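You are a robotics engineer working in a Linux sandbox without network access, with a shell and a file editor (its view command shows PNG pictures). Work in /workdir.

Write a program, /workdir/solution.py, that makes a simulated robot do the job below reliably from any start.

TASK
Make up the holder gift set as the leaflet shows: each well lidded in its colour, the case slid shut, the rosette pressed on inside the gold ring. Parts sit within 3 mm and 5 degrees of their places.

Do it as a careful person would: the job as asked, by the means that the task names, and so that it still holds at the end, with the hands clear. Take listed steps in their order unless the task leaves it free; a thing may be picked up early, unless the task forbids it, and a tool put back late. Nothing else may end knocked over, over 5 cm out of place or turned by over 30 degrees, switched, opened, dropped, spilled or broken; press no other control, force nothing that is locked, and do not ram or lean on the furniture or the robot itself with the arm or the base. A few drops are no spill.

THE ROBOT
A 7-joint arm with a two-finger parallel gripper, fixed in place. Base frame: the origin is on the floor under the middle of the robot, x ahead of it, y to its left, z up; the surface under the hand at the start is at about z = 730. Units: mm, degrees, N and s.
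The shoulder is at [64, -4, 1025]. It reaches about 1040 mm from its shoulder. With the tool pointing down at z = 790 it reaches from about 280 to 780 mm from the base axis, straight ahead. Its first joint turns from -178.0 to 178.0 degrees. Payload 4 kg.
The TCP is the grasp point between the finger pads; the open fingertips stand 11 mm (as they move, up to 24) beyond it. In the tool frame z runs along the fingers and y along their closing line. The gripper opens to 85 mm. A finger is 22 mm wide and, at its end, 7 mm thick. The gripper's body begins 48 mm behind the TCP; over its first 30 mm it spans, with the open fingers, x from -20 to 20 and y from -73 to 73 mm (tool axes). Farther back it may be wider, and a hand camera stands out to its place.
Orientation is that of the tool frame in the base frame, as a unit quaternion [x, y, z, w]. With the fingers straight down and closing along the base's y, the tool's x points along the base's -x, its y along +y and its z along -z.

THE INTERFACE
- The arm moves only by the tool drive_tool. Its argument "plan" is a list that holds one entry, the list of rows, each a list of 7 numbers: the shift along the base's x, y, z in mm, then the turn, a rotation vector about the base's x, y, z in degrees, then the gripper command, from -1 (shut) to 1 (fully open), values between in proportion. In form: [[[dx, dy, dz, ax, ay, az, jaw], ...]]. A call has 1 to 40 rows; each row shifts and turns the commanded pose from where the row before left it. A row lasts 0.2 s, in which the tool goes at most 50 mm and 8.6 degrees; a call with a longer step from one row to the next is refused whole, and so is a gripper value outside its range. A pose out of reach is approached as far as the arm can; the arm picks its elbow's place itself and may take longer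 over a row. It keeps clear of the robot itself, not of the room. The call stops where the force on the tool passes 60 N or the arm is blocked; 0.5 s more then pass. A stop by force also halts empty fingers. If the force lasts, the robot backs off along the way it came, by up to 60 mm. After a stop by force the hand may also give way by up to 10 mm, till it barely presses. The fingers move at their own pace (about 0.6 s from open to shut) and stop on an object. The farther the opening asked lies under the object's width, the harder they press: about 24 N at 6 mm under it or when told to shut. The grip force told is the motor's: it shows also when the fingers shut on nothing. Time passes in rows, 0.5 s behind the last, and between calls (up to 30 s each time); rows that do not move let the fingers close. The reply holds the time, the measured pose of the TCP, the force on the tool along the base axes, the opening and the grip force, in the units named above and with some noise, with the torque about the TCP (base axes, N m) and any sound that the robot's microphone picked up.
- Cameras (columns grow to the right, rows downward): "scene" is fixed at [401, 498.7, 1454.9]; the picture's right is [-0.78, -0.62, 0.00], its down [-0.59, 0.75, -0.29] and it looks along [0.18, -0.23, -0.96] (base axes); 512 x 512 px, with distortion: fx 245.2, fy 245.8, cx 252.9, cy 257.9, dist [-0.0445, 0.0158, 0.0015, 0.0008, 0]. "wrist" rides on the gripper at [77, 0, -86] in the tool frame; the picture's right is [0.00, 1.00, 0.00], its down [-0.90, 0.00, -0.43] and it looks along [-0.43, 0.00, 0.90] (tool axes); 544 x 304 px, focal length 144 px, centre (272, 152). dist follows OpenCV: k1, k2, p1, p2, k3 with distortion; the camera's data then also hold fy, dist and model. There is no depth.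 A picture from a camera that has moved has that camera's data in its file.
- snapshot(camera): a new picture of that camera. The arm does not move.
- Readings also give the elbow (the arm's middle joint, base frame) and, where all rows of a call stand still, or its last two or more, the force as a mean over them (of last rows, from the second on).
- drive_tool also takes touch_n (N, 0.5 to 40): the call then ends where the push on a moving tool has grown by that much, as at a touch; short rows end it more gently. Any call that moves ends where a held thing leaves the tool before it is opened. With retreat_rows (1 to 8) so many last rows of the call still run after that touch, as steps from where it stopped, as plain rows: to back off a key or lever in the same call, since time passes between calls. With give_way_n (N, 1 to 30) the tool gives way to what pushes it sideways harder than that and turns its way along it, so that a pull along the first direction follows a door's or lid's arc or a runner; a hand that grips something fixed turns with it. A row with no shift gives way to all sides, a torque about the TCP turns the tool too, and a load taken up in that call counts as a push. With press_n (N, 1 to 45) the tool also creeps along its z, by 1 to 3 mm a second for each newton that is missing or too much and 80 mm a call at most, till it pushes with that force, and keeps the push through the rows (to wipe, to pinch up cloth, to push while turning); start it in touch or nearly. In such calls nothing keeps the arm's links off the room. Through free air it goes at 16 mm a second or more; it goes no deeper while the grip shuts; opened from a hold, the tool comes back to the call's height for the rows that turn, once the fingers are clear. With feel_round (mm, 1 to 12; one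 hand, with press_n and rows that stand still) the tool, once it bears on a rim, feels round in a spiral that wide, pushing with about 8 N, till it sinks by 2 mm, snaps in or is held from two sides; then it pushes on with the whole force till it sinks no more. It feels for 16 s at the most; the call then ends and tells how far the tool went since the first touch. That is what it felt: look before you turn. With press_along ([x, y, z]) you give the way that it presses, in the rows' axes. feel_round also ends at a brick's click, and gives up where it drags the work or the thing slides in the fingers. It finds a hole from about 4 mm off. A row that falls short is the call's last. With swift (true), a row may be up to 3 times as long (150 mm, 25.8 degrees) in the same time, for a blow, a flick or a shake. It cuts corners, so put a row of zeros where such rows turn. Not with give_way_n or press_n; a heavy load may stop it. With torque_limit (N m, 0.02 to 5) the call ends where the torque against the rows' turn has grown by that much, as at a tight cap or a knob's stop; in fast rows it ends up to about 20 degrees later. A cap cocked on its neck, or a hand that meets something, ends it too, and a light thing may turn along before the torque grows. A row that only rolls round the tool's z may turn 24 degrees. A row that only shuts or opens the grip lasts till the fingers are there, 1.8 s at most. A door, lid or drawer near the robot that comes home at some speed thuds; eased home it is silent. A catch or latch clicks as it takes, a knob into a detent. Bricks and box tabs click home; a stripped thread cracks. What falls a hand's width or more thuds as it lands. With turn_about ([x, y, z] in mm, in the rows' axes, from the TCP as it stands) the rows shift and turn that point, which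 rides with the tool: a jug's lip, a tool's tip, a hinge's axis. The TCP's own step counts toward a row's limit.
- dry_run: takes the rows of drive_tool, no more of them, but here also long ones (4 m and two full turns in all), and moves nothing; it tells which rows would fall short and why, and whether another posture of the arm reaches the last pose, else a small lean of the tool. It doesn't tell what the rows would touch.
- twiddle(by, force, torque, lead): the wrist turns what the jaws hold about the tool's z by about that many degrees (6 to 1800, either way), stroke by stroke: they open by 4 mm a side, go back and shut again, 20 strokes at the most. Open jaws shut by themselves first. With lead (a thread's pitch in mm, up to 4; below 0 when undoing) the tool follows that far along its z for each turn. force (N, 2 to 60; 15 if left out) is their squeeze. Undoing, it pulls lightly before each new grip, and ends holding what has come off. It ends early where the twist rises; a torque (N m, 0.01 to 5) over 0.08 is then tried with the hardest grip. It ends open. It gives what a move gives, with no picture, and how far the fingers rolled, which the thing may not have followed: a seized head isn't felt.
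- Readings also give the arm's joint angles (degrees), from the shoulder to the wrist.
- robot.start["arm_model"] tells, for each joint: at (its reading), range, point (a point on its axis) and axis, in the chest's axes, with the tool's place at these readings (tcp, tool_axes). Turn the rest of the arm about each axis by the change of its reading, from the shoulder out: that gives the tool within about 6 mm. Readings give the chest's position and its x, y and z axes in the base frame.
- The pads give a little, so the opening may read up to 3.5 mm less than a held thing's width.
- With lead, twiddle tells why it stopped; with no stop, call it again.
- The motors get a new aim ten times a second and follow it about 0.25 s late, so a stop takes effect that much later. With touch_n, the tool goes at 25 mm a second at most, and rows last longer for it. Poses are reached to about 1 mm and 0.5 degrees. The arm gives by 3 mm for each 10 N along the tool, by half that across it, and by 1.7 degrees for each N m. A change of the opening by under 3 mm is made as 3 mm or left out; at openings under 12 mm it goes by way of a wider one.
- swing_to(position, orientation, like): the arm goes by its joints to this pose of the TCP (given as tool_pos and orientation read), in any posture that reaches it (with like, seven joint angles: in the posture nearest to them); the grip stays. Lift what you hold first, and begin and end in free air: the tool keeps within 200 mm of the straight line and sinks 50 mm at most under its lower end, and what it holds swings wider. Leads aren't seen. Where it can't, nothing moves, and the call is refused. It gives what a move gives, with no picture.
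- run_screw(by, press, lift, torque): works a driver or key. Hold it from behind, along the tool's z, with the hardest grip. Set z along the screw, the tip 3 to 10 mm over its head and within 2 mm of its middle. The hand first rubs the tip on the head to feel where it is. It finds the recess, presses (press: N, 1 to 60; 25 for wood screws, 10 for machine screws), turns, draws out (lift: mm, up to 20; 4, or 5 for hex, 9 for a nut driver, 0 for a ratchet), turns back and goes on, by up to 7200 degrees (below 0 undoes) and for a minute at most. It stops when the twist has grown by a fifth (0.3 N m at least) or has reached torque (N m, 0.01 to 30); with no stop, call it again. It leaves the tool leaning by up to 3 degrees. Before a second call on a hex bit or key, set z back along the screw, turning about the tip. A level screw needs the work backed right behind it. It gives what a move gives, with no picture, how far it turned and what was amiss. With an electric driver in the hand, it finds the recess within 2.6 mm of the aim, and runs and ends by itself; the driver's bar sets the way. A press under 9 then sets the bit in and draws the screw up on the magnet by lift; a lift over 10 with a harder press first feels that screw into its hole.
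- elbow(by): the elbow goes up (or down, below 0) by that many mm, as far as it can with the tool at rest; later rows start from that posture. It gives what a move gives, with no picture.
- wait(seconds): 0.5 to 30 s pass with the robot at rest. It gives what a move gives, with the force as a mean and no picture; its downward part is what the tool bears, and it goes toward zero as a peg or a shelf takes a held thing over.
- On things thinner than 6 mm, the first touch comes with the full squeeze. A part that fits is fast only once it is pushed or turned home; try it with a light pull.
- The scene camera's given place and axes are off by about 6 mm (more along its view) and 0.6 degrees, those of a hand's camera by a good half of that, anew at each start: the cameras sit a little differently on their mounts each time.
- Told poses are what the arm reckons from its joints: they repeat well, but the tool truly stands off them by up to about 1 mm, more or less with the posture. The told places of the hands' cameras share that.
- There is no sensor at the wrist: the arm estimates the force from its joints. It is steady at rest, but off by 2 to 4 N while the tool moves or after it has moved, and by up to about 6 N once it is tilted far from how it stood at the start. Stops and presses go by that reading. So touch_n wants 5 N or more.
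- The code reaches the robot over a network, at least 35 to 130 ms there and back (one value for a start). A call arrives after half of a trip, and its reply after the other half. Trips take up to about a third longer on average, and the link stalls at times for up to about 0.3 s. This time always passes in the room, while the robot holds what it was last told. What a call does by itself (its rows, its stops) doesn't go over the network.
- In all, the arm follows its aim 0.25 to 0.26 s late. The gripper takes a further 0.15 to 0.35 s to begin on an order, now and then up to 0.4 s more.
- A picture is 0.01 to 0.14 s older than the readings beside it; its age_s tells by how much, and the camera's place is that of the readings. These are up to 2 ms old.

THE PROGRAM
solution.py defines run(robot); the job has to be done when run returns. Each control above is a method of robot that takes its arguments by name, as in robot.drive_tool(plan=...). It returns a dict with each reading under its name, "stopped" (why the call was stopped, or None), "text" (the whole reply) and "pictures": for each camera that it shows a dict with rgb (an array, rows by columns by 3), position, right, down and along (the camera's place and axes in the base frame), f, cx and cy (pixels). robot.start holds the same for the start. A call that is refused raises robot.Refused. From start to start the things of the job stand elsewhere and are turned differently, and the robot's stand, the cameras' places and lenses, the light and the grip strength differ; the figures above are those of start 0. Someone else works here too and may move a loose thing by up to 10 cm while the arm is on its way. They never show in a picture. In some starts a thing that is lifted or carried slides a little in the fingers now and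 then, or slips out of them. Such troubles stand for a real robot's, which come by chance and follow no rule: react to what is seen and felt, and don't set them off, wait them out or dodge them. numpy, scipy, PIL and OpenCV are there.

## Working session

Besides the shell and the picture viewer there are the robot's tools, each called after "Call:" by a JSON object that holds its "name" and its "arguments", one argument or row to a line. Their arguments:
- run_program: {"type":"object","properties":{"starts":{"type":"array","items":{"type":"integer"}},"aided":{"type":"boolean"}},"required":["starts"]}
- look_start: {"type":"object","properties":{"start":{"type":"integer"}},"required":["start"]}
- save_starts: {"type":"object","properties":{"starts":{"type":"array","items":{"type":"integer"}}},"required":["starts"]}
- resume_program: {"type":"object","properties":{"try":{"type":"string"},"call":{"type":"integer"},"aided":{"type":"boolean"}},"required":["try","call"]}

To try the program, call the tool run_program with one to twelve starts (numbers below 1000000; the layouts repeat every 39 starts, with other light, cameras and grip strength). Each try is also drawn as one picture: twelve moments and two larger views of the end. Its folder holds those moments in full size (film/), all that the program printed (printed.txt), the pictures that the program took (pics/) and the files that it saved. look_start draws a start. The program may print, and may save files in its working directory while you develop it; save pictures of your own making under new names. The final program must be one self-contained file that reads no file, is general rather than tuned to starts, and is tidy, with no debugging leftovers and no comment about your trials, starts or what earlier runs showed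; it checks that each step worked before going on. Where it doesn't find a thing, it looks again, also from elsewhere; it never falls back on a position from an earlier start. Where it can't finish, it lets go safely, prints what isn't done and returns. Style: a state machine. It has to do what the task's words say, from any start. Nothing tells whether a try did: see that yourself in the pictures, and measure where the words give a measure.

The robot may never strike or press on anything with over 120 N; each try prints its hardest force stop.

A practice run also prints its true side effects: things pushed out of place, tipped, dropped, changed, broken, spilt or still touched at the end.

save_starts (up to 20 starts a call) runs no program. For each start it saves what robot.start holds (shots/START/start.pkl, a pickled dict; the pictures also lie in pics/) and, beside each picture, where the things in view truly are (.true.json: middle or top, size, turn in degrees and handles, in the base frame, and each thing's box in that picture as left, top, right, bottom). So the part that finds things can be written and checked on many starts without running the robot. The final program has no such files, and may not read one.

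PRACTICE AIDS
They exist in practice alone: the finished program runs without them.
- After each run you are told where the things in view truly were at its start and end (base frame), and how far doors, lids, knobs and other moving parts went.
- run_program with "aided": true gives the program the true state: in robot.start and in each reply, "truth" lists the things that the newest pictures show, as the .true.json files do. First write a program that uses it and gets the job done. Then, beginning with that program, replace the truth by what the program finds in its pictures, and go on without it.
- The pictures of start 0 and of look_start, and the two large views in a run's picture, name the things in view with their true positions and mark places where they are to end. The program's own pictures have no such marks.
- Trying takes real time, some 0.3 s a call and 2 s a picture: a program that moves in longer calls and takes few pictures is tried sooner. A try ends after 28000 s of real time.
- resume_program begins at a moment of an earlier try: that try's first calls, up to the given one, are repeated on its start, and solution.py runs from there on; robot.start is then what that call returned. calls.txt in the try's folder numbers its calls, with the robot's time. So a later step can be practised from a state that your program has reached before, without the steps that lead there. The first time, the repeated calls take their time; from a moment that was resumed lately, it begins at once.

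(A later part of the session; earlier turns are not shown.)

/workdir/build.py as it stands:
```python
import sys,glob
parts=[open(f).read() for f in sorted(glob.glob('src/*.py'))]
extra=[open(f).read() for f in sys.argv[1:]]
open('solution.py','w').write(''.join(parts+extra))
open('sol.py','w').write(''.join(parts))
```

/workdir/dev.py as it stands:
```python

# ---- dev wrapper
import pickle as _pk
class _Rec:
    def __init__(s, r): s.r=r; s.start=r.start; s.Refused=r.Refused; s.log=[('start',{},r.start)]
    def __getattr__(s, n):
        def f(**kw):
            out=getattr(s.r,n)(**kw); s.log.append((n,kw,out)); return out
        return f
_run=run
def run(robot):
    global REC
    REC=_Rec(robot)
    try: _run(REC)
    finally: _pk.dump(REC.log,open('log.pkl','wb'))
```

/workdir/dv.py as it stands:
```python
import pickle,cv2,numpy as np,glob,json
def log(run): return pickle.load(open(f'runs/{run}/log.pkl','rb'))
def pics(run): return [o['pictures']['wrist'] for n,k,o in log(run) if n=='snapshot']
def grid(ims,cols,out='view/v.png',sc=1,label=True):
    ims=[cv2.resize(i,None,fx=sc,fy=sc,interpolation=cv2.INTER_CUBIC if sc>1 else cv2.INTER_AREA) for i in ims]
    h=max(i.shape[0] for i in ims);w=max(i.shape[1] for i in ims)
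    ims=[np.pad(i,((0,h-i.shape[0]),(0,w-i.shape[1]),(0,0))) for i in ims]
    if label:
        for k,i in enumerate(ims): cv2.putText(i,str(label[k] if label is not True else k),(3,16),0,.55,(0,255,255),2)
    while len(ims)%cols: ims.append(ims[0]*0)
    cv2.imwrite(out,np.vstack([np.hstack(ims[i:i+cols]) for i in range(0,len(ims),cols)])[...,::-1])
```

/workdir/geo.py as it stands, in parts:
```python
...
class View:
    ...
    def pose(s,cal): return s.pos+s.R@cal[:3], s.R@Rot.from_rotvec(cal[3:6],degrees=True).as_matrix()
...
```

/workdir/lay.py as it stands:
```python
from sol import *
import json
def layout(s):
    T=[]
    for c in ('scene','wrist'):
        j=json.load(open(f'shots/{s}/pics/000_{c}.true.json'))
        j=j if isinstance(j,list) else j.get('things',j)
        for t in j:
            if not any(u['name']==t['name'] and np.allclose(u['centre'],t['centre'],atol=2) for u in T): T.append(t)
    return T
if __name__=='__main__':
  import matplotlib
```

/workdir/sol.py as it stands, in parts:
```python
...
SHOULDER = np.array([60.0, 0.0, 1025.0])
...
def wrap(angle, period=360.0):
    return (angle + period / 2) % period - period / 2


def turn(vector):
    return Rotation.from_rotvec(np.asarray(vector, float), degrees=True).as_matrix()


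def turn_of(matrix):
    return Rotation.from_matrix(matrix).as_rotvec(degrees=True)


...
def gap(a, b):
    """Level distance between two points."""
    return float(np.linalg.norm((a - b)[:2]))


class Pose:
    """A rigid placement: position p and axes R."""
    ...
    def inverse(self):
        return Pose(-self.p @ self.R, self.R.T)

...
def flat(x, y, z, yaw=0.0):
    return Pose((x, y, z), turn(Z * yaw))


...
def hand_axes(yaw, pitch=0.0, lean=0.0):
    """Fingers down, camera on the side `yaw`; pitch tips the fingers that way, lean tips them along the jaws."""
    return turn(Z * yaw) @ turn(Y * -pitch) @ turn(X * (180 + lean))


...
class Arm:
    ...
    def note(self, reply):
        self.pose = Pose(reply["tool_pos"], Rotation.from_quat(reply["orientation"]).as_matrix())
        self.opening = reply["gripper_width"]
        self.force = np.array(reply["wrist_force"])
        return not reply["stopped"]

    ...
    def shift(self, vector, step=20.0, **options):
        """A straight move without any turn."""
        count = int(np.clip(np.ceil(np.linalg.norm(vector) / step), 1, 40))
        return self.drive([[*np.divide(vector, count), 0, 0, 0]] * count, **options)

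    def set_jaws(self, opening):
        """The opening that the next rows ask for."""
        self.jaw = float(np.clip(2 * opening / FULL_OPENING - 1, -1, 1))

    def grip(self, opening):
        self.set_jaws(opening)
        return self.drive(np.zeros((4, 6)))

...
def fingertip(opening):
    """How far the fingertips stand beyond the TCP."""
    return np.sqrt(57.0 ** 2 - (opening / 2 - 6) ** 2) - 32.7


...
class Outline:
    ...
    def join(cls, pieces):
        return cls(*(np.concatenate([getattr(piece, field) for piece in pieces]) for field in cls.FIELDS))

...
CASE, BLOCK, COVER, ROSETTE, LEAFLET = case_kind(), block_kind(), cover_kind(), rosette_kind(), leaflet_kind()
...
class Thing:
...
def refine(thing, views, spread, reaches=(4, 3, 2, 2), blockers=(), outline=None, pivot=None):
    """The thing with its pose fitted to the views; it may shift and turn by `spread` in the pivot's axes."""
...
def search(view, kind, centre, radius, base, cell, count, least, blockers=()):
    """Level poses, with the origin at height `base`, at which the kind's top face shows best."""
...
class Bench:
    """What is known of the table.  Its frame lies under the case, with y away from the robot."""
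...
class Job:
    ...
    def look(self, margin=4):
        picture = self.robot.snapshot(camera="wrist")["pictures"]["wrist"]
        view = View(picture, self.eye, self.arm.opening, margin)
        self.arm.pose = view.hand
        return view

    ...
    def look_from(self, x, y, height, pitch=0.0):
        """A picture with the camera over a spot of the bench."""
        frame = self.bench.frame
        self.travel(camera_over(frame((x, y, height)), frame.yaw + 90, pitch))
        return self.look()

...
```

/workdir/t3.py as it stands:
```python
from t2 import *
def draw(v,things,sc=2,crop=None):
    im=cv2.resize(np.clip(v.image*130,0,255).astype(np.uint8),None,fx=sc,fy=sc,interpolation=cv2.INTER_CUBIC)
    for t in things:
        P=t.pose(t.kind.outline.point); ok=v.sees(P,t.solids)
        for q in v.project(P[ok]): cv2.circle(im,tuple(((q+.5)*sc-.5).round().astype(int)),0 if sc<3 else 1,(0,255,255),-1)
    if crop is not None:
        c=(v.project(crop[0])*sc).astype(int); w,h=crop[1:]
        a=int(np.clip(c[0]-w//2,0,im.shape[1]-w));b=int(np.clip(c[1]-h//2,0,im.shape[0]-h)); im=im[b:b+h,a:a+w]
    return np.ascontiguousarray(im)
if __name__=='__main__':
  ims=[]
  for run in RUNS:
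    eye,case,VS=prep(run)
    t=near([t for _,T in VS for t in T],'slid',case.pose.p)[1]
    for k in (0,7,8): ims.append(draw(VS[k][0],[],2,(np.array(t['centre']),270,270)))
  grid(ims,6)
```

```bash
cd /workdir; ls runs/008_start13 runs/009_start13 | head -30; tail -25 runs/008_start13/printed.txt | cut -c1-200; echo ---; tail -22 runs/009_start13/printed.txt | cut -c1-200; tail -42 runs/009_start13/calls.txt | tr '\n' ';'
```

```text
runs/008_start13:
calls.txt
film
film.png
log.pkl
pics
printed.txt
solution.py

runs/009_start13:
calls.txt
film
film.png
log.pkl
pics
printed.txt
solution.py
held red lid 0.0 [ 0.  0. -0.] [-0. -0.  0.]
  case 0.52 [-0.46 -0.39  0.23] 0.08
  above [-0.05 -1.36 10.87] [-0.04  0.1  -0.36] [ 1.  -1.1  1.1]
  touch True [ 0.45 -0.76 -1.13] [-1.5 -1.1  4. ]
  result 1.0 [ 0.08 -2.2  -4.01] [ 0.4 -0.   0. ]
yellow lid on the far well of block 2 cost 9 pitch 0 roll -1 [187.2 515.  730. ] 0.0
  down True [-0.4  0.7  0.7] [ 0.  -1.9  1.9]
  grip 14.5 [-0.3 -1.6  2.2]
held yellow lid 0.0 [ 0. -0.  0.] [-0.  0. -0.]
held yellow lid 0.0 [ 0. -0.  0.] [ 0. -0.  0.]
  case 0.51 [-0.46 -0.46  0.15] 0.06
  above [-0.35 -0.28 10.65] [-0.06  0.22 -0.14] [-1.  -1.9  1.3]
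  touch True [ 0.05  0.12 -1.65] [-1.5 -1.8  3.5]
  result 0.97 [-1.31 -0.37 -2.58] [ 0.2 -0.  -0. ]
green lid on the far well of block 3 cost 6 pitch 0 roll 4 [486.6 212.9 730. ] 0.0
  down True [-0.3  0.   0.5] [1.2 0.9 0.8]
  grip 14.0 [1.3 0.3 1.3]
held green lid 0.0 [ 0. -0. -0.] [-0. -0. -0.]
held green lid 0.0 [ 0. -0.  0.] [ 0.  0. -0.]
  case 0.5 [ 0.21 -0.59 -0.07] 0.02
  above [ 0.28 -0.49 10.67] [-0.33 -0.09 -0.23] [-2.1 -0.5  1.4]
  touch True [ 0.28 -0.19 -1.43] [ 0.7 -1.5  4.2]
  result 1.0 [-0.2  -1.13 -5.27] [ 0.3 -0.   0. ]
[('red lid', 234.0, 89.0), ('cover', 285.0, -167.0), ('yellow lid', -164.0, -32.0), ('rosette', -237.0, -32.0), ('green lid', -193.0, 113.0), ('leaflet', 28.0, 181.0)]
Stopped: too many tries
---
  result 0.93 [-0.36  2.09 -0.16] [0.9 0.1 0. ]
case slid shut cost 20 pitch 10 roll 50 [610.1  36.6 746.6] -45.1
  down True [-0.3  0.4 -0.5] [ 2.3 -1.1  1.9]
  grip 12.0 [ 2.1 -0.7  1.5]
held cover 0.79 [-0.8  -0.7   0.27] [ 0.3 -0.2  0.1]
held cover 0.78 [-0.04  0.01  0.05] [0.  0.4 0.1]
  case 0.27 [-0.99  0.75  1.01] cover [ 1.42 -0.24 -1.  ] [ 0.2 -0.1 -0.2]
held cover 0.75 [ 0.15 -0.01 -0.13] [-0.1 -0.1 -0.1]
  case 0.27 [-0.42  0.54  0.37] cover [-0.33 -0.08 -1.01] [ 0.1 -0.2 -0. ]
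held cover 0.76 [-0.21 -0.03  0.27] [0.2 0.3 0.2]
  case 0.13 [ 0.18  0.33 -0.11] cover [-0.44 -0.68  2.35] [0.3 0.4 0.3]
held cover 0.76 [0.02 0.04 0.07] [-0.1 -0.1 -0. ]
  in True [233.77  -0.82  66.78] [-0.23 -0.22 -0.2 ] [ 3.8 -4.6 -0.4]
held cover 0.74 [-0.09 -0.05  0.08] [ 0.3 -0.1  0. ]
  in False [233.92  -1.52  66.91] [-0.26 -0.61 -0.46] [ 1.1 -2.3 -0.6]
  result 0.06 [-0.13  0.52 -0.17] [-0.1 -2.9  0.9]
rosette pressed on cost 29 pitch 0 roll -1 [336.  499.7 730. ] 0.0
  down True [-0.2  0.3  0. ] [0.4 0.5 2.2]
  grip 18.8 [0.9 0.3 1.5]
held rosette 1.0 [ 0. -0.  0.] [-0.  0. -0.]
  touch True [-0.09 -0.17 -3.  ] [-0.5 -0.1  1.5]
  press True [  0.83  -0.77 -11.1 ] [-0.4 -1.4  6.6]
154 281.0 s snapshot;155 282.8 s drive_tool;156 285.1 s drive_tool;157 286.9 s drive_tool;158 288.6 s drive_tool;159 290.8 s drive_tool;160 290.9 s snapshot;161 293.2 s drive_tool;162 293.3 s snapshot;163 294.0 s drive_tool;164 294.1 s snapshot;165 294.9 s drive_tool;166 294.9 s snapshot;167 295.7 s drive_tool;168 299.1 s drive_tool;169 299.1 s snapshot;170 300.8 s drive_tool;171 300.8 s snapshot;172 302.4 s drive_tool;173 303.8 s drive_tool;174 307.1 s drive_tool;175 307.1 s snapshot;176 317.3 s drive_tool;177 317.3 s snapshot;178 318.9 s drive_tool;179 321.2 s drive_tool;180 323.0 s drive_tool;181 324.7 s drive_tool;182 324.8 s snapshot;183 328.5 s drive_tool;184 328.6 s snapshot;185 329.4 s drive_tool;186 332.5 s drive_tool;187 334.2 s drive_tool;188 335.6 s drive_tool;189 337.5 s drive_tool;190 337.6 s snapshot;191 339.3 s drive_tool;192 344.9 s drive_tool;193 346.4 s drive_tool;194 348.4 s drive_tool;195 348.4 s snapshot;
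```

```bash
cd /workdir && python3 - <<'E'
from dv import *
L=log('009_start13')
idx=[i for i,(n,k,o) in enumerate(L) if n=='snapshot']
print(idx[-14:])
ims=[L[i][2]['pictures']['wrist']['rgb'] for i in (162,169,171,175)]
grid(ims,2,sc=1.25)
for i in (162,166,169,171,175):
    print(i,[(t['name'],t['centre'],t['size'],t['yaw'],t['tilt'],t['foot_top_z']) for t in L[i][2]['truth'] if 'slid' in t['name'] or 'case' in t['name']])
E
```

```text
[152, 154, 160, 162, 164, 166, 169, 171, 175, 177, 182, 184, 190, 195]
162 [('sliding fretwork lid', [701.0, 179.0, 802.0], [234.0, 119.0, 20.0], -45.0, 0, [792.0, 813.0]), ('presentation case', [525.0, 356.0, 766.0], [244.0, 130.0, 73.0], -45.0, 0, [730.0, 803.0])]
166 [('sliding fretwork lid', [701.0, 180.0, 803.0], [234.0, 119.0, 20.0], -45.0, 0, [793.0, 814.0]), ('presentation case', [525.0, 356.0, 766.0], [244.0, 130.0, 73.0], -45.0, 0, [730.0, 803.0])]
169 [('sliding fretwork lid', [694.0, 187.0, 802.0], [234.0, 119.0, 20.0], -45.0, 1, [790.0, 814.0]), ('presentation case', [525.0, 356.0, 766.0], [244.0, 130.0, 73.0], -45.0, 0, [730.0, 803.0])]
171 [('sliding fretwork lid', [693.0, 186.0, 803.0], [234.0, 119.0, 20.0], -45.0, 1, [790.0, 815.0]), ('presentation case', [525.0, 356.0, 766.0], [244.0, 130.0, 73.0], -45.0, 0, [730.0, 803.0])]
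175 [('sliding fretwork lid', [694.0, 186.0, 750.0], [234.0, 119.0, 20.0], -46.0, 5, [730.0, 769.0]), ('presentation case', [525.0, 356.0, 766.0], [244.0, 130.0, 73.0], -45.0, 0, [730.0, 803.0])]
```

View /workdir/view/v.png

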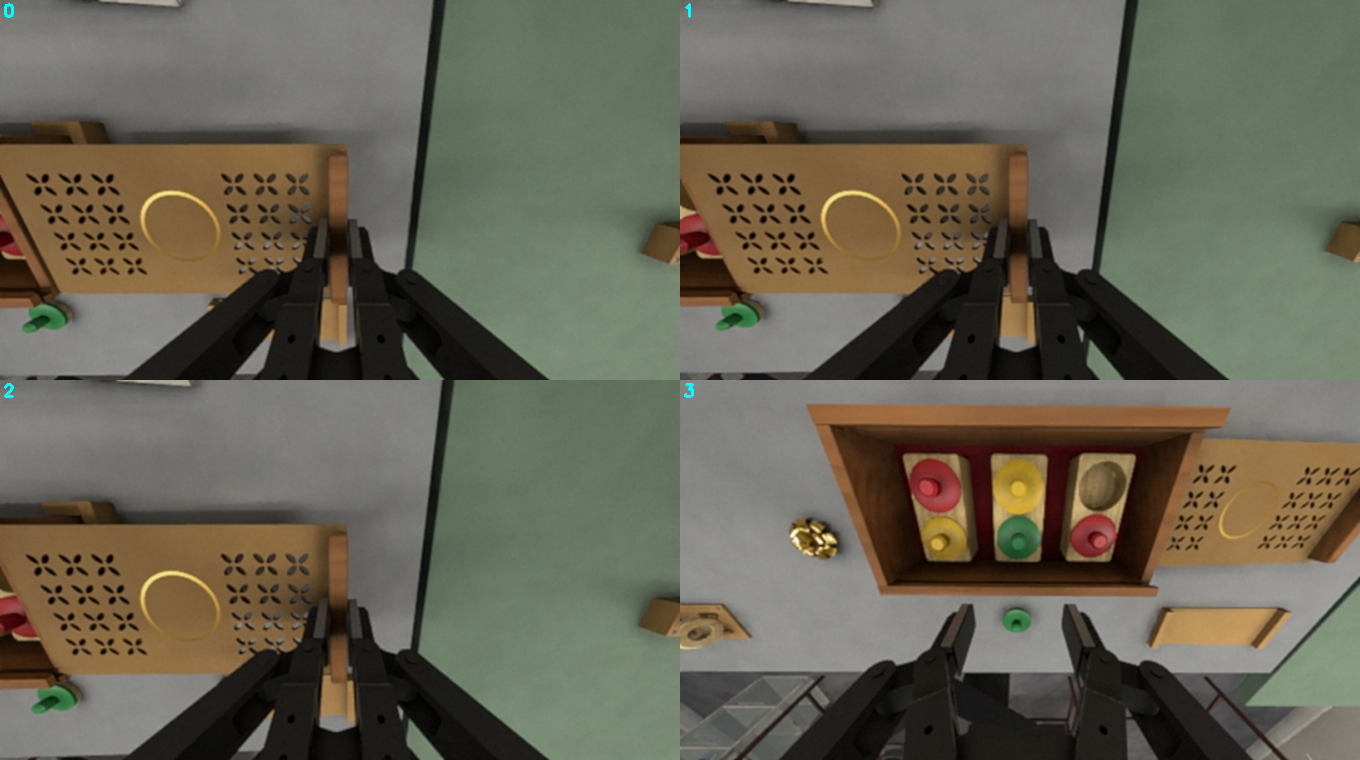

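```bash
cd /workdir && grep -m1 '^case \[' runs/009_start13/printed.txt; cat > exp7.py <<'E'

def run(robot):
    np.set_printoptions(suppress=True,precision=2)
    j=Job(robot); a=j.arm; a.set_jaws(0)
    case=Thing(CASE,CASEPOSE); j.eye.mount=MOUNT; j.bench=Bench(case); j.step=j.steps[-2]
    C=case.pose; I=C.inverse()
    v=j.look(1); j.eye.grey=v.grey
    j.hold=(C@flat(246,0,65.3)).inverse()@v.hand
    def rep(tag):
        o=[l for l in REC.log if l[0]!='snapshot'][-1][2] if len(REC.log)>2 else robot.start
        v=j.look(1); t=[t for t in REC.log[-1][2]['truth'] if 'slid' in t['name']][0]
        kind=COVER; pads=v.hand@Pose(Z*(fingertip(11.6)-6))
        th=Thing(kind,v.hand@j.hold.inverse())
        th=refine(th,[v],(2,0.7,2,5,3,1.5),(9,7,5,4),outline=COVER.face,pivot=pads)
        th=refine(th,[v],(3,0.7,2,1.5,4,1.5),(3,2,2,1.5),pivot=pads)
        r=I@th.pose; h=I@v.hand
        print(tag,'front',r((-112.5,0,-4)),'back z',r((121.7,0,-4))[2].round(2),'rot',turn_of(r.R),'hand',h.p,turn_of(h.R@hand_axes(90,10).T),C.R.T@o['wrist_force'],'STOP' if o['stopped'] else '',t['foot_top_z'])
        return th
    th=rep('start'); j.hold=th.pose.inverse()@a.pose
    home=a.pose.p.copy()
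    for dz in (-4,-1,1,3,5,7):
        a.shift(home+Z*dz-a.pose.p,3); rep('at %d'%dz)
        a.shift(C.R@(-22,0,0),1,touch_n=5); rep('   in')
        a.shift(C.R[:,0]*((home-a.pose.p)@C.R[:,0]),4)
E
python3 - <<'E'
import re
txt=open('/workdir/runs/009_start13/printed.txt').read()
m=re.search(r'case \[(.*?)\] (\S+) \S+ \[(.*?)\]',txt)
open('/workdir/c13.py','w').write(f"\nCASEPOSE=flat({','.join(m[1].split())},{m[2]}); MOUNT=np.array([{','.join(m[3].split())}])\n")
E
python3 build.py c13.py exp7.py dev.py
```

```text
case [526.3 356.7 730. ] -45.1 0.72 [ 1.13 -6.25  5.18  0.11 -0.15  0.04]
```

Call:
{"name": "resume_program", "arguments": {
  "try": "009_start13",
  "call": 161,
  "aided": true
}}

```text
start 13: the program ran to its end; ended at 333 s after 32 calls; force stops 0; side effects: set slide is still touched; picture: runs/036_start13/film.png
truly, at the start (base frame, mm): waxed holder block middle [264.0, 434.0, 746.0], turned 52.0 degrees; waxed holder block middle [296.0, 343.0, 746.0], turned 52.0 degrees; waxed holder block middle [386.0, 642.0, 746.0], turned 79.0 degrees; knobbed lid middle [355.0, 283.0, 743.0], turned -148.0 degrees; knobbed lid middle [388.0, 449.0, 743.0], turned 42.0 degrees; knobbed lid middle [485.0, 211.0, 743.0], turned -70.0 degrees; knobbed lid middle [186.0, 514.0, 743.0], turned 50.0 degrees; knobbed lid middle [469.0, 571.0, 743.0], turned 27.0 degrees; knobbed lid middle [753.0, 253.0, 743.0], turned -7.0 degrees; sliding fretwork lid middle [612.0, 33.0, 752.0], turned -45.0 degrees; stick-on rosette middle [335.0, 498.0, 740.0], turned -45.0 degrees; wooden collar middle [100.0, 554.0, 754.0], turned -49.0 degrees; presentation case middle [525.0, 356.0, 766.0], turned -45.0 degrees; narrow ribbon reel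 middle [59.0, 595.0, 763.0], turned 130.0 degrees
truly, at the end (base frame, mm): waxed holder block middle [524.0, 356.0, 752.0], turned 44.0 degrees; waxed holder block middle [475.0, 406.0, 752.0], turned 45.0 degrees; waxed holder block middle [575.0, 307.0, 752.0], turned 45.0 degrees; knobbed lid middle [491.0, 421.0, 775.0], turned -148.0 degrees; knobbed lid middle [459.0, 390.0, 775.0], turned -34.0 degrees; knobbed lid middle [416.0, 252.0, 743.0], turned -71.0 degrees; knobbed lid middle [539.0, 371.0, 775.0], turned 19.0 degrees; knobbed lid middle [509.0, 341.0, 775.0], turned 11.0 degrees; knobbed lid middle [560.0, 292.0, 775.0], turned 8.0 degrees; sliding fretwork lid middle [701.0, 179.0, 806.0], turned -45.0 degrees; stick-on rosette middle [335.0, 498.0, 740.0], turned -45.0 degrees; presentation case middle [525.0, 356.0, 766.0], turned -45.0 degrees; grooved post middle [1016.0, -206.0, 805.0], turned 45.0 degrees; leaflet middle [739.0, 529.0, 863.0], turned -48.0 degrees; grooved post middle [1054.0, -244.0, 805.0], turned 135.0 degrees
start front [132.64  -0.53  61.94] back z 62.66 rot [ 0.15 -0.18 -0.02] hand [361.02  -4.11  93.88] [ 0.08 -0.4  -0.06] [-0.28 -0.28 -0.6 ]  [792.0, 812.0]
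at -4 front [133.08  -0.13  57.41] back z 58.02 rot [ 0.15 -0.15 -0.06] hand [361.49  -3.76  89.22] [ 0.04 -0.41 -0.04] [ 1.06 -2.19  0.6 ]  [787.0, 808.0]
   in front [121.62  -0.94  56.38] back z 58.43 rot [-0.08 -0.5   0.03] hand [349.88  -4.34  89.52] [ 0.04 -0.42 -0.05] [ 1.98 -0.56 -0.4 ] STOP [786.0, 808.0]
at -1 front [132.33   0.05  59.84] back z 61.36 rot [ 0.14 -0.37 -0.06] hand [360.63  -3.68  92.57] [ 0.09 -0.41 -0.04] [-0.56 -1.42 -0.1 ]  [789.0, 811.0]
   in front [121.49   0.32  60.02] back z 61.2 rot [ 0.45 -0.29 -0.12] hand [349.85  -3.62  92.71] [ 0.05 -0.47 -0.03] [ 1.35 -0.92  0.2 ] STOP [789.0, 811.0]
at 1 front [132.76   1.33  61.4 ] back z 63.3 rot [ 0.15 -0.47 -0.01] hand [361.08  -2.24  94.6 ] [ 0.06 -0.39 -0.04] [ 0.14 -0.71 -1.7 ]  [791.0, 813.0]
   in front [121.41   0.77  62.6 ] back z 63.64 rot [ 0.34 -0.25 -0.21] hand [349.79  -3.45  95.3 ] [ 0.06 -0.43 -0.03] [ 1.27  0.43 -2.1 ] STOP [791.0, 814.0]
at 3 front [131.77  -0.03  66.92] back z 64.38 rot [ 2.05  0.62 -0.12] hand [360.15  -4.17  96.67] [ 0.09 -0.42 -0.05] [ 0.5  -0.21 -0.7 ]  [793.0, 815.0]
   in front [121.38  -0.64  62.62] back z 65.3 rot [-0.03 -0.66 -0.18] hand [349.69  -4.77  96.62] [ 0.04 -0.37 -0.03] [ 1.27 -0.14  0.1 ] STOP [792.0, 815.0]
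at 5 front [132.33   1.44  64.41] back z 66.65 rot [ 0.3  -0.55 -0.26] hand [360.64  -3.01  98.09] [ 0.07 -0.42 -0.05] [-0.07 -1.06 -1.  ]  [793.0, 817.0]
   in front [110.6    0.33  63.72] back z 67.19 rot [ 0.42 -0.85 -0.13] hand [338.74  -3.77  98.1 ] [ 0.06 -0.42 -0.03] [ 1.91  1.35 -0.9 ]  [793.0, 817.0]
at 7 front [132.66   0.8   65.5 ] back z 68.75 rot [ 0.4  -0.8  -0.16] hand [360.89  -3.3  100.3 ] [ 0.06 -0.4  -0.05] [0.78 0.92 0.6 ]  [795.0, 819.0]
   in front [110.23   0.66  63.88] back z 69.35 rot [ 0.4  -1.34 -0.14] hand [338.23  -3.48 100.3 ] [ 0.06 -0.42  0.02] [ 1.77 -0.63 -0.9 ]  [793.0, 819.0]
```

```bash
cd /workdir && python3 - <<'E'
s=open('exp7.py').read()
s=s.replace("for dz in (-4,-1,1,3,5,7):","for dz in (8,9.5,11,13):")
s+='''    for dy in (-3,3):
        a.shift(home+Z*6+C.R[:,1]*dy-a.pose.p,3); rep('at y %d'%dy)
        a.shift(C.R@(-26,0,0),1.5,touch_n=6); rep('   in')
        a.shift(C.R[:,0]*((home-a.pose.p)@C.R[:,0]),4)
    a.shift(home+Z*6-a.pose.p,3); rep('at 6')
    a.shift(C.R@(-26,0,0),1.5,touch_n=6); rep('   in')
    a.shift(C.R@(0,0,-3),1); rep('   low')
    for d in (30,40,60,60,40,15):
        a.shift(C.R@(-d,0,0),4,touch_n=8); rep('   in')
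    a.grip(24); rep('open'); a.shift(Z*30,8)
    j.look_from(0,0,250)
'''
open('exp7.py','w').write(s)
E
python3 build.py c13.py exp7.py dev.py
```

```text
(no output)
```

Call:
{"name": "resume_program", "arguments": {
  "try": "009_start13",
  "call": 161,
  "aided": true
}}

```text
start 13: the program ran to its end; ended at 360 s after 55 calls; force stops 0; side effects: none; picture: runs/037_start13/film.png
truly, at the start (base frame, mm): waxed holder block middle [264.0, 434.0, 746.0], turned 52.0 degrees; waxed holder block middle [296.0, 343.0, 746.0], turned 52.0 degrees; waxed holder block middle [386.0, 642.0, 746.0], turned 79.0 degrees; knobbed lid middle [355.0, 283.0, 743.0], turned -148.0 degrees; knobbed lid middle [388.0, 449.0, 743.0], turned 42.0 degrees; knobbed lid middle [485.0, 211.0, 743.0], turned -70.0 degrees; knobbed lid middle [186.0, 514.0, 743.0], turned 50.0 degrees; knobbed lid middle [469.0, 571.0, 743.0], turned 27.0 degrees; knobbed lid middle [753.0, 253.0, 743.0], turned -7.0 degrees; sliding fretwork lid middle [612.0, 33.0, 752.0], turned -45.0 degrees; stick-on rosette middle [335.0, 498.0, 740.0], turned -45.0 degrees; wooden collar middle [100.0, 554.0, 754.0], turned -49.0 degrees; presentation case middle [525.0, 356.0, 766.0], turned -45.0 degrees; narrow ribbon reel middle [59.0, 595.0, 763.0], turned 130.0 degrees
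truly, at the end (base frame, mm): waxed holder block middle [475.0, 407.0, 752.0], turned 45.0 degrees; waxed holder block middle [575.0, 308.0, 752.0], turned 44.0 degrees; knobbed lid middle [491.0, 422.0, 775.0], turned -148.0 degrees; knobbed lid middle [459.0, 391.0, 775.0], turned -34.0 degrees; knobbed lid middle [416.0, 252.0, 743.0], turned -71.0 degrees; knobbed lid middle [559.0, 294.0, 775.0], turned 9.0 degrees; sliding fretwork lid middle [529.0, 354.0, 802.0], turned -45.0 degrees; stick-on rosette middle [335.0, 498.0, 740.0], turned -45.0 degrees; presentation case middle [525.0, 357.0, 766.0], turned -45.0 degrees; leaflet middle [739.0, 529.0, 863.0], turned -48.0 degrees
t [133.09   0.6   72.19] back z 75.29 rot [ 0.14 -0.76 -0.23] hand [361.37  -3.8  106.66] [ 0.1  -0.42 -0.03] [ 0.5  -0.49  0.  ]  [802.0, 825.0]
   in front [121.76   0.79  73.06] back z 76.17 rot [ 0.54 -0.76 -0.29] hand [349.88  -4.03 107.26] [ 0.1  -0.44 -0.15] [ 0.78  0.35 -0.1 ] STOP [802.0, 826.0]
at y -3 front [132.87  -1.81  65.74] back z 68.53 rot [ 0.48 -0.68 -0.34] hand [361.13  -6.64 100.03] [ 0.13 -0.46 -0.13] [ 1.13 -1.41 -0.5 ]  [795.0, 819.0]
   in front [107.07  -1.16  63.7 ] back z 68.6 rot [ 0.47 -1.2  -0.5 ] hand [335.16  -6.78  99.64] [ 0.12 -0.3  -0.01] [ 0.42  1.27 -0.5 ]  [793.0, 818.0]
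at y 3 front [132.64   4.3   67.69] back z 66.73 rot [ 1.3   0.23 -0.43] hand [361.12  -0.65  99.82] [ 0.04 -0.27  0.26] [ 1.34  0.21 -0.2 ]  [793.0, 818.0]
   in front [120.55   5.68  69.9 ] back z 68.09 rot [ 2.18  0.42 -1.01] hand [348.68  -1.94 100.92] [ 0.04 -0.56 -0.36] [ 0.99 -0.71  0.3 ] STOP [793.0, 820.0]
at 6 front [132.82   2.44  68.84] back z 66.7 rot [ 0.74  0.52 -0.61] hand [361.27  -3.35 100.39] [ 0.07 -0.46 -0.12] [-0.99 -0.43 -0.9 ]  [793.0, 819.0]
   in front [107.14   1.82  63.58] back z 69.2 rot [ 0.16 -1.38 -0.33] hand [335.14  -3.04 100.23] [ 0.03 -0.45 -0.07] [1.56 0.   0.1 ]  [793.0, 819.0]
   low front [107.38   1.95  62.66] back z 65.81 rot [ 0.42 -0.77 -0.33] hand [335.61  -3.01  96.81] [ 0.05 -0.19 -0.12] [1.41 0.43 2.2 ]  [792.0, 816.0]
   in front [76.84  1.6  62.43] back z 65.39 rot [-0.06 -0.72 -0.21] hand [305.06  -2.77  96.55] [ 0.02 -0.44 -0.08] [ 0.64 -1.63  0.2 ]  [792.0, 815.0]
   in front [36.91  1.64 63.08] back z 65.61 rot [ 0.34 -0.62 -0.27] hand [265.19  -2.98  96.55] [ 0.01 -0.36 -0.08] [ 0.99 -0.71 -0.4 ]  [792.0, 815.0]
   in front [-22.95   1.55  62.91] back z 64.88 rot [ 0.46 -0.48 -0.09] hand [205.49  -2.27  96.13] [ 0.03 -0.35 -0.  ] [ 3.75 -1.62 -0.3 ]  [792.0, 815.0]
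   in front [-82.94   6.14  62.66] back z 70.01 rot [ 0.39 -1.8   0.06] hand [145.33  -1.58  95.96] [ 0.   -0.37  0.03] [ 2.62 -2.33 -3.8 ]  [792.0, 814.0]
   in front [-113.97    6.27   62.57] back z 71.52 rot [ 0.55 -2.19  0.13] hand [113.95  -1.34  96.79] [-0.03 -0.43  0.02] [ 2.69 -1.55 -0.6 ] STOP [792.0, 815.0]
   in front [-113.69    5.99   65.14] back z 71.9 rot [ 2.05 -1.65  0.24] hand [114.05  -1.47  96.85] [ 0.02 -0.7  -0.13] [ 2.48 -2.33 -0.8 ] STOP [792.0, 815.0]
open front [-113.55    6.04   70.05] back z 70.29 rot [-10.26  -0.08   0.2 ] hand [113.23  -0.9   96.82] [ 0.14 -0.29  0.12] [ 1.42 -0.99 -1.  ]  [792.0, 812.0]
```

```bash
cd /workdir && head -9 runs/037_start13/printed.txt | cut -c1-170; python3 - <<'E'
from dv import *
L=log('037_start13')
idx=[i for i,(n,k,o) in enumerate(L) if n=='snapshot']
ims=[L[i][2]['pictures']['wrist']['rgb'] for i in (idx[-9],idx[-6],idx[-3],idx[-1])]
grid(ims,2,sc=1.25)
E
```

```text
start front [132.61  -0.54  61.94] back z 62.52 rot [ 0.16 -0.14 -0.03] hand [361.02  -4.11  93.88] [ 0.08 -0.4  -0.06] [-0.28 -0.28 -0.6 ]  [792.0, 813.0]
at 8 front [133.43  -0.03  69.54] back z 69.85 rot [ 0.12 -0.08 -0.02] hand [361.87  -3.5  101.5 ] [ 0.06 -0.43 -0.04] [-0.21 -2.48 -0.6 ]  [799.0, 820.0]
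   in front [121.53  -0.36  69.56] back z 70.45 rot [ 0.37 -0.22  0.03] hand [349.86  -3.79 101.63] [ 0.03 -0.39 -0.02] [ 2.48 -1.2   0.2 ] STOP [799.0, 820.0]
at 9 front [132.29  -0.21  70.66] back z 71.49 rot [-0.13 -0.2  -0.04] hand [360.73  -3.71 103.03] [ 0.03 -0.34 -0.04] [ 0.92 -1.34  0.2 ]  [800.0, 822.0]
   in front [121.62  -0.25  71.37] back z 73.27 rot [ 0.53 -0.47 -0.03] hand [349.82  -3.98 104.41] [ 0.05 -0.42 -0.05] [ 1.98 -0.14  0.2 ] STOP [800.0, 823.0]
at 11 front [132.01   1.    71.71] back z 73.6 rot [ 0.15 -0.46 -0.04] hand [360.33  -2.61 105.11] [ 0.05 -0.4  -0.04] [ 0.28 -0.99 -0.9 ]  [801.0, 824.0]
   in front [121.14   1.38  71.89] back z 74.38 rot [ 0.52 -0.61 -0.39] hand [349.39  -3.82 105.46] [ 0.1  -0.31 -0.2 ] [ 3.04  1.91 -1.  ] STOP [801.0, 824.0]
at 13 front [133.09   0.6   72.19] back z 75.29 rot [ 0.14 -0.76 -0.23] hand [361.37  -3.8  106.66] [ 0.1  -0.42 -0.03] [ 0.5  -0.49  0.  ]  [802.0, 825.0]
   in front [121.76   0.79  73.06] back z 76.17 rot [ 0.54 -0.76 -0.29] hand [349.88  -4.03 107.26] [ 0.1  -0.44 -0.15] [ 0.78  0.35 -0.1 ] STOP [802.0, 826.0]
```

View /workdir/view/v.png

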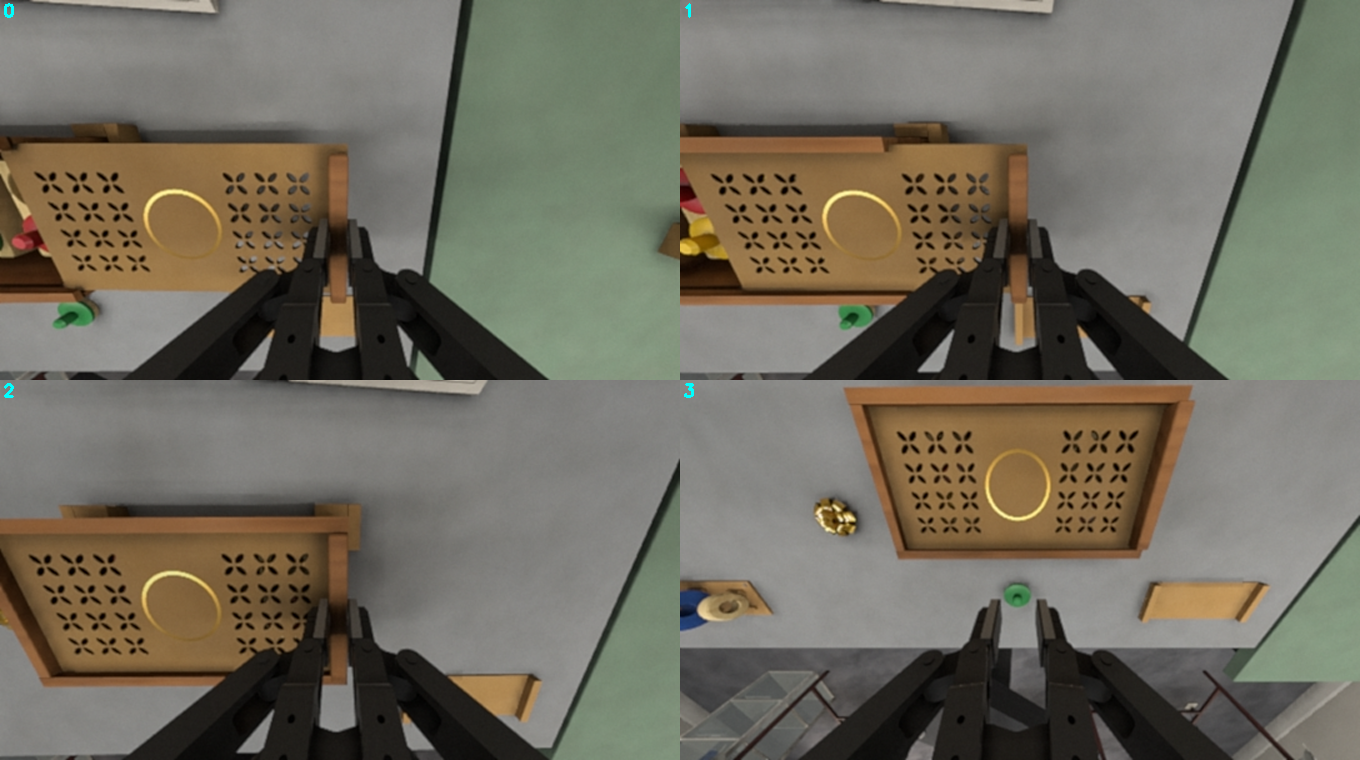

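```bash
cd /workdir
cat t7.py | head -40; cat > t9.py <<'E'
from lay import *
def case_of(s,L):
    c=[t for t in L if 'case' in t['name']]
    if c: return flat(*c[0]['centre'][:2],730,-45)
    r=[t for t in L if 'slid' in t['name']]
    u,v=(turn(Z*45)@np.array(r[0]['centre']))[:2]; u-=295; v+=167
    u=120+50*np.clip(round((u-120)/50),0,3); v=573+50*np.clip(round((v-573)/50),0,3)
    return flat(*(turn(Z*-45)@(u,v,0))[:2],730,-45)
if __name__=='__main__':
  for s in range(39):
    L=layout(s)
    F=case_of(s,L); I=F.inverse(); sh=I(SHOULDER)
    r=[t for t in L if 'rosette' in t['name']]; c=[t for t in L if 'slid' in t['name']]
    p=I(r[0]['centre']) if r else np.zeros(3); q=I(c[0]['centre'])
    print(s,'sh',sh[:2].round(),'ros',p[:2].round(),'d',round(gap(p,sh)),'| cover',q.round(),round(wrap(c[0]['yaw']+45)),c[0]['tilt'])
E
python3 t9.py
```

```text
from t3 import *
from multiprocessing import Pool
NM={BLOCK:'block',COVER:'slid',ROSETTE:'stick'}
def one(run):
    cv2.setNumThreads(1)
    eye,case,VS=prep(run); allT=[t for _,T in VS for t in T]; B=[CASE_BULK.placed(case.pose)]; out=run+' '
    c=find_case(VS[0][0]); out+=f'case {None if c is None else round(gap(c.pose.p,case.pose.p),1)}\n'; L=[]
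    for k,(v,T) in enumerate(VS):
        if k in (2,3,4): continue
        out+=f'  {k}: '
        for f in (find_blocks,find_lids,find_rosettes,find_covers):
            for t in distinct(f(v,v.camera.p,450,B),25):
                d,tt=near(allT,NM.get(t.kind,'knob'),t.pose((4.6*(t.kind is COVER),0,0)))
                out+=f'{t.kind.name[:3]} {d:.1f}{"!!!" if d>6 or (t.kind is COVER and abs(wrap(t.pose.yaw-tt["yaw"]))>5) else ""} '
        out+='\n'; L+=find_leaflets(v,case.pose,B)
    t=near(allT,'leaf',case.pose.p)[1]; l=case.pose.inverse()@flat(*t['centre'][:2],730,t['yaw'])@flat(0,-96.5,0)
    out+=f'  true {l.p[:2].round()} '+' '.join(f'{(case.pose.inverse()@l.pose).p[:2].round()}{l.score:.2f}' for l in distinct(L,350))
    return out
if __name__=='__main__':
    print('\n'.join(Pool(2).map(one,RUNS)))
0 sh [ -78. -631.] ros [-353. -141.] d 562 | cover [ 284. -114.   17.] -131 4
1 sh [-178. -631.] ros [-405. -256.] d 439 | cover [ 277. -162.   18.] -91 6
2 sh [ -78. -530.] ros [-301.   66.] d 636 | cover [ 377. -101.   18.] 138 8
3 sh [ -78. -680.] ros [-313.    7.] d 726 | cover [356. -92.  19.] 127 5
4 sh [-178. -531.] ros [-327.   45.] d 595 | cover [ 271. -178.   23.] -178 5
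5 sh [-228. -581.] ros [-242. -199.] d 382 | cover [ 282. -156.   20.] -114 5
6 sh [ -78. -680.] ros [-175. -249.] d 442 | cover [ 320. -130.   22.] 32 6
7 sh [-177. -581.] ros [-236.  154.] d 737 | cover [ 349. -139.   22.] -6 0
8 sh [-128. -681.] ros [-234. -103.] d 587 | cover [ 283. -179.   13.] 83 1
9 sh [ -78. -631.] ros [-291.  -28.] d 639 | cover [381. -78.  18.] -108 4
10 sh [-128. -581.] ros [-185. -117.] d 467 | cover [ 315. -197.   22.] 174 0
11 sh [-227. -581.] ros [-277.  -24.] d 559 | cover [342. -93.  17.] 33 7
12 sh [ -78. -681.] ros [-305.  -27.] d 692 | cover [ 217. -183.   18.] 95 5
13 sh [ -77. -581.] ros [-235.  -34.] d 569 | cover [ 290. -167.   22.] 0 0
14 sh [-178. -631.] ros [-313. -182.] d 469 | cover [ 290. -167.   22.] 0 0
15 sh [-228. -581.] ros [-358.   10.] d 605 | cover [ 309. -175.   23.] -5 6
16 sh [-128. -581.] ros [-161. -132.] d 450 | cover [ 290. -167.   22.] 0 0
17 sh [-228. -581.] ros [-251.  -65.] d 516 | cover [ 289. -167.   22.] 0 0
18 sh [-177. -630.] ros [-389.  -20.] d 646 | cover [276. -98.  17.] 109 3
19 sh [-177. -581.] ros [-211.  156.] d 738 | cover [ 290. -167.   22.] 0 0
20 sh [ -78. -530.] ros [-293.   69.] d 637 | cover [ 286. -141.   13.] 90 2
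21 sh [-177. -531.] ros [-270.  -31.] d 508 | cover [ 385. -188.   21.] 10 5
22 sh [ -78. -631.] ros [-346. -163.] d 540 | cover [ 421. -146.   18.] -165 4
23 sh [ -78. -631.] ros [-277.   44.] d 703 | cover [ 348. -199.   22.] 0 0
24 sh [ -78. -681.] ros [-355.   39.] d 771 | cover [ 276. -113.   19.] -73 6
25 sh [-128. -581.] ros [-141. -255.] d 326 | cover [347. -80.  17.] 154 7
26 sh [-128. -581.] ros [-184.  -35.] d 548 | cover [ 290. -167.   22.] 0 0
27 sh [-178. -681.] ros [-364.   93.] d 796 | cover [ 274. -167.   20.] 177 9
28 sh [-177. -531.] ros [-386.   37.] d 605 | cover [ 290. -167.   22.] 0 0
29 sh [-228. -681.] ros [-285.  -32.] d 651 | cover [318. -90.  17.] -176 7
30 sh [-178. -581.] ros [-253.  -43.] d 543 | cover [ 305. -187.   18.] -70 4
31 sh [-128. -681.] ros [-265.   19.] d 713 | cover [ 316. -181.   18.] 71 6
32 sh [ -78. -631.] ros [-267.  -49.] d 612 | cover [ 373. -158.   23.] -174 5
33 sh [-228. -530.] ros [-187.   68.] d 600 | cover [ 327. -161.   22.] 14 0
34 sh [-228. -681.] ros [-229.   62.] d 742 | cover [ 387. -168.   19.] 130 9
35 sh [-228. -681.] ros [-273.   31.] d 713 | cover [ 332. -169.   21.] 40 5
36 sh [-128. -681.] ros [-241.  171.] d 860 | cover [285. -75.  17.] 5 4
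37 sh [-228. -681.] ros [-319.  -64.] d 623 | cover [ 284. -154.   19.] -163 9
38 sh [-177. -531.] ros [-247.   15.] d 550 | cover [ 325. -180.   22.] 20 0
```

```bash
cd /workdir && cat t3.py | head -30 && python3 - <<'E'
from dv import *
L=log('035_start0')
idx=[i for i,(n,k,o) in enumerate(L) if n=='snapshot']
L2=log('033_start0'); idx2=[i for i,(n,k,o) in enumerate(L2) if n=='snapshot']
def crop(l,i): return l[i][2]['pictures']['wrist']['rgb'][40:240,172:372]
ims=[crop(L2,idx2[k]) for k in (7,9,11,12)]+[crop(L,idx[k]) for k in (0,2,4,5)]
grid(ims,4,sc=1.7)
E
```

```text
from t2 import *
def draw(v,things,sc=2,crop=None):
    im=cv2.resize(np.clip(v.image*130,0,255).astype(np.uint8),None,fx=sc,fy=sc,interpolation=cv2.INTER_CUBIC)
    for t in things:
        P=t.pose(t.kind.outline.point); ok=v.sees(P,t.solids)
        for q in v.project(P[ok]): cv2.circle(im,tuple(((q+.5)*sc-.5).round().astype(int)),0 if sc<3 else 1,(0,255,255),-1)
    if crop is not None:
        c=(v.project(crop[0])*sc).astype(int); w,h=crop[1:]
        a=int(np.clip(c[0]-w//2,0,im.shape[1]-w));b=int(np.clip(c[1]-h//2,0,im.shape[0]-h)); im=im[b:b+h,a:a+w]
    return np.ascontiguousarray(im)
if __name__=='__main__':
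  ims=[]
  for run in RUNS:
    eye,case,VS=prep(run)
    t=near([t for _,T in VS for t in T],'slid',case.pose.p)[1]
    for k in (0,7,8): ims.append(draw(VS[k][0],[],2,(np.array(t['centre']),270,270)))
  grid(ims,6)
```

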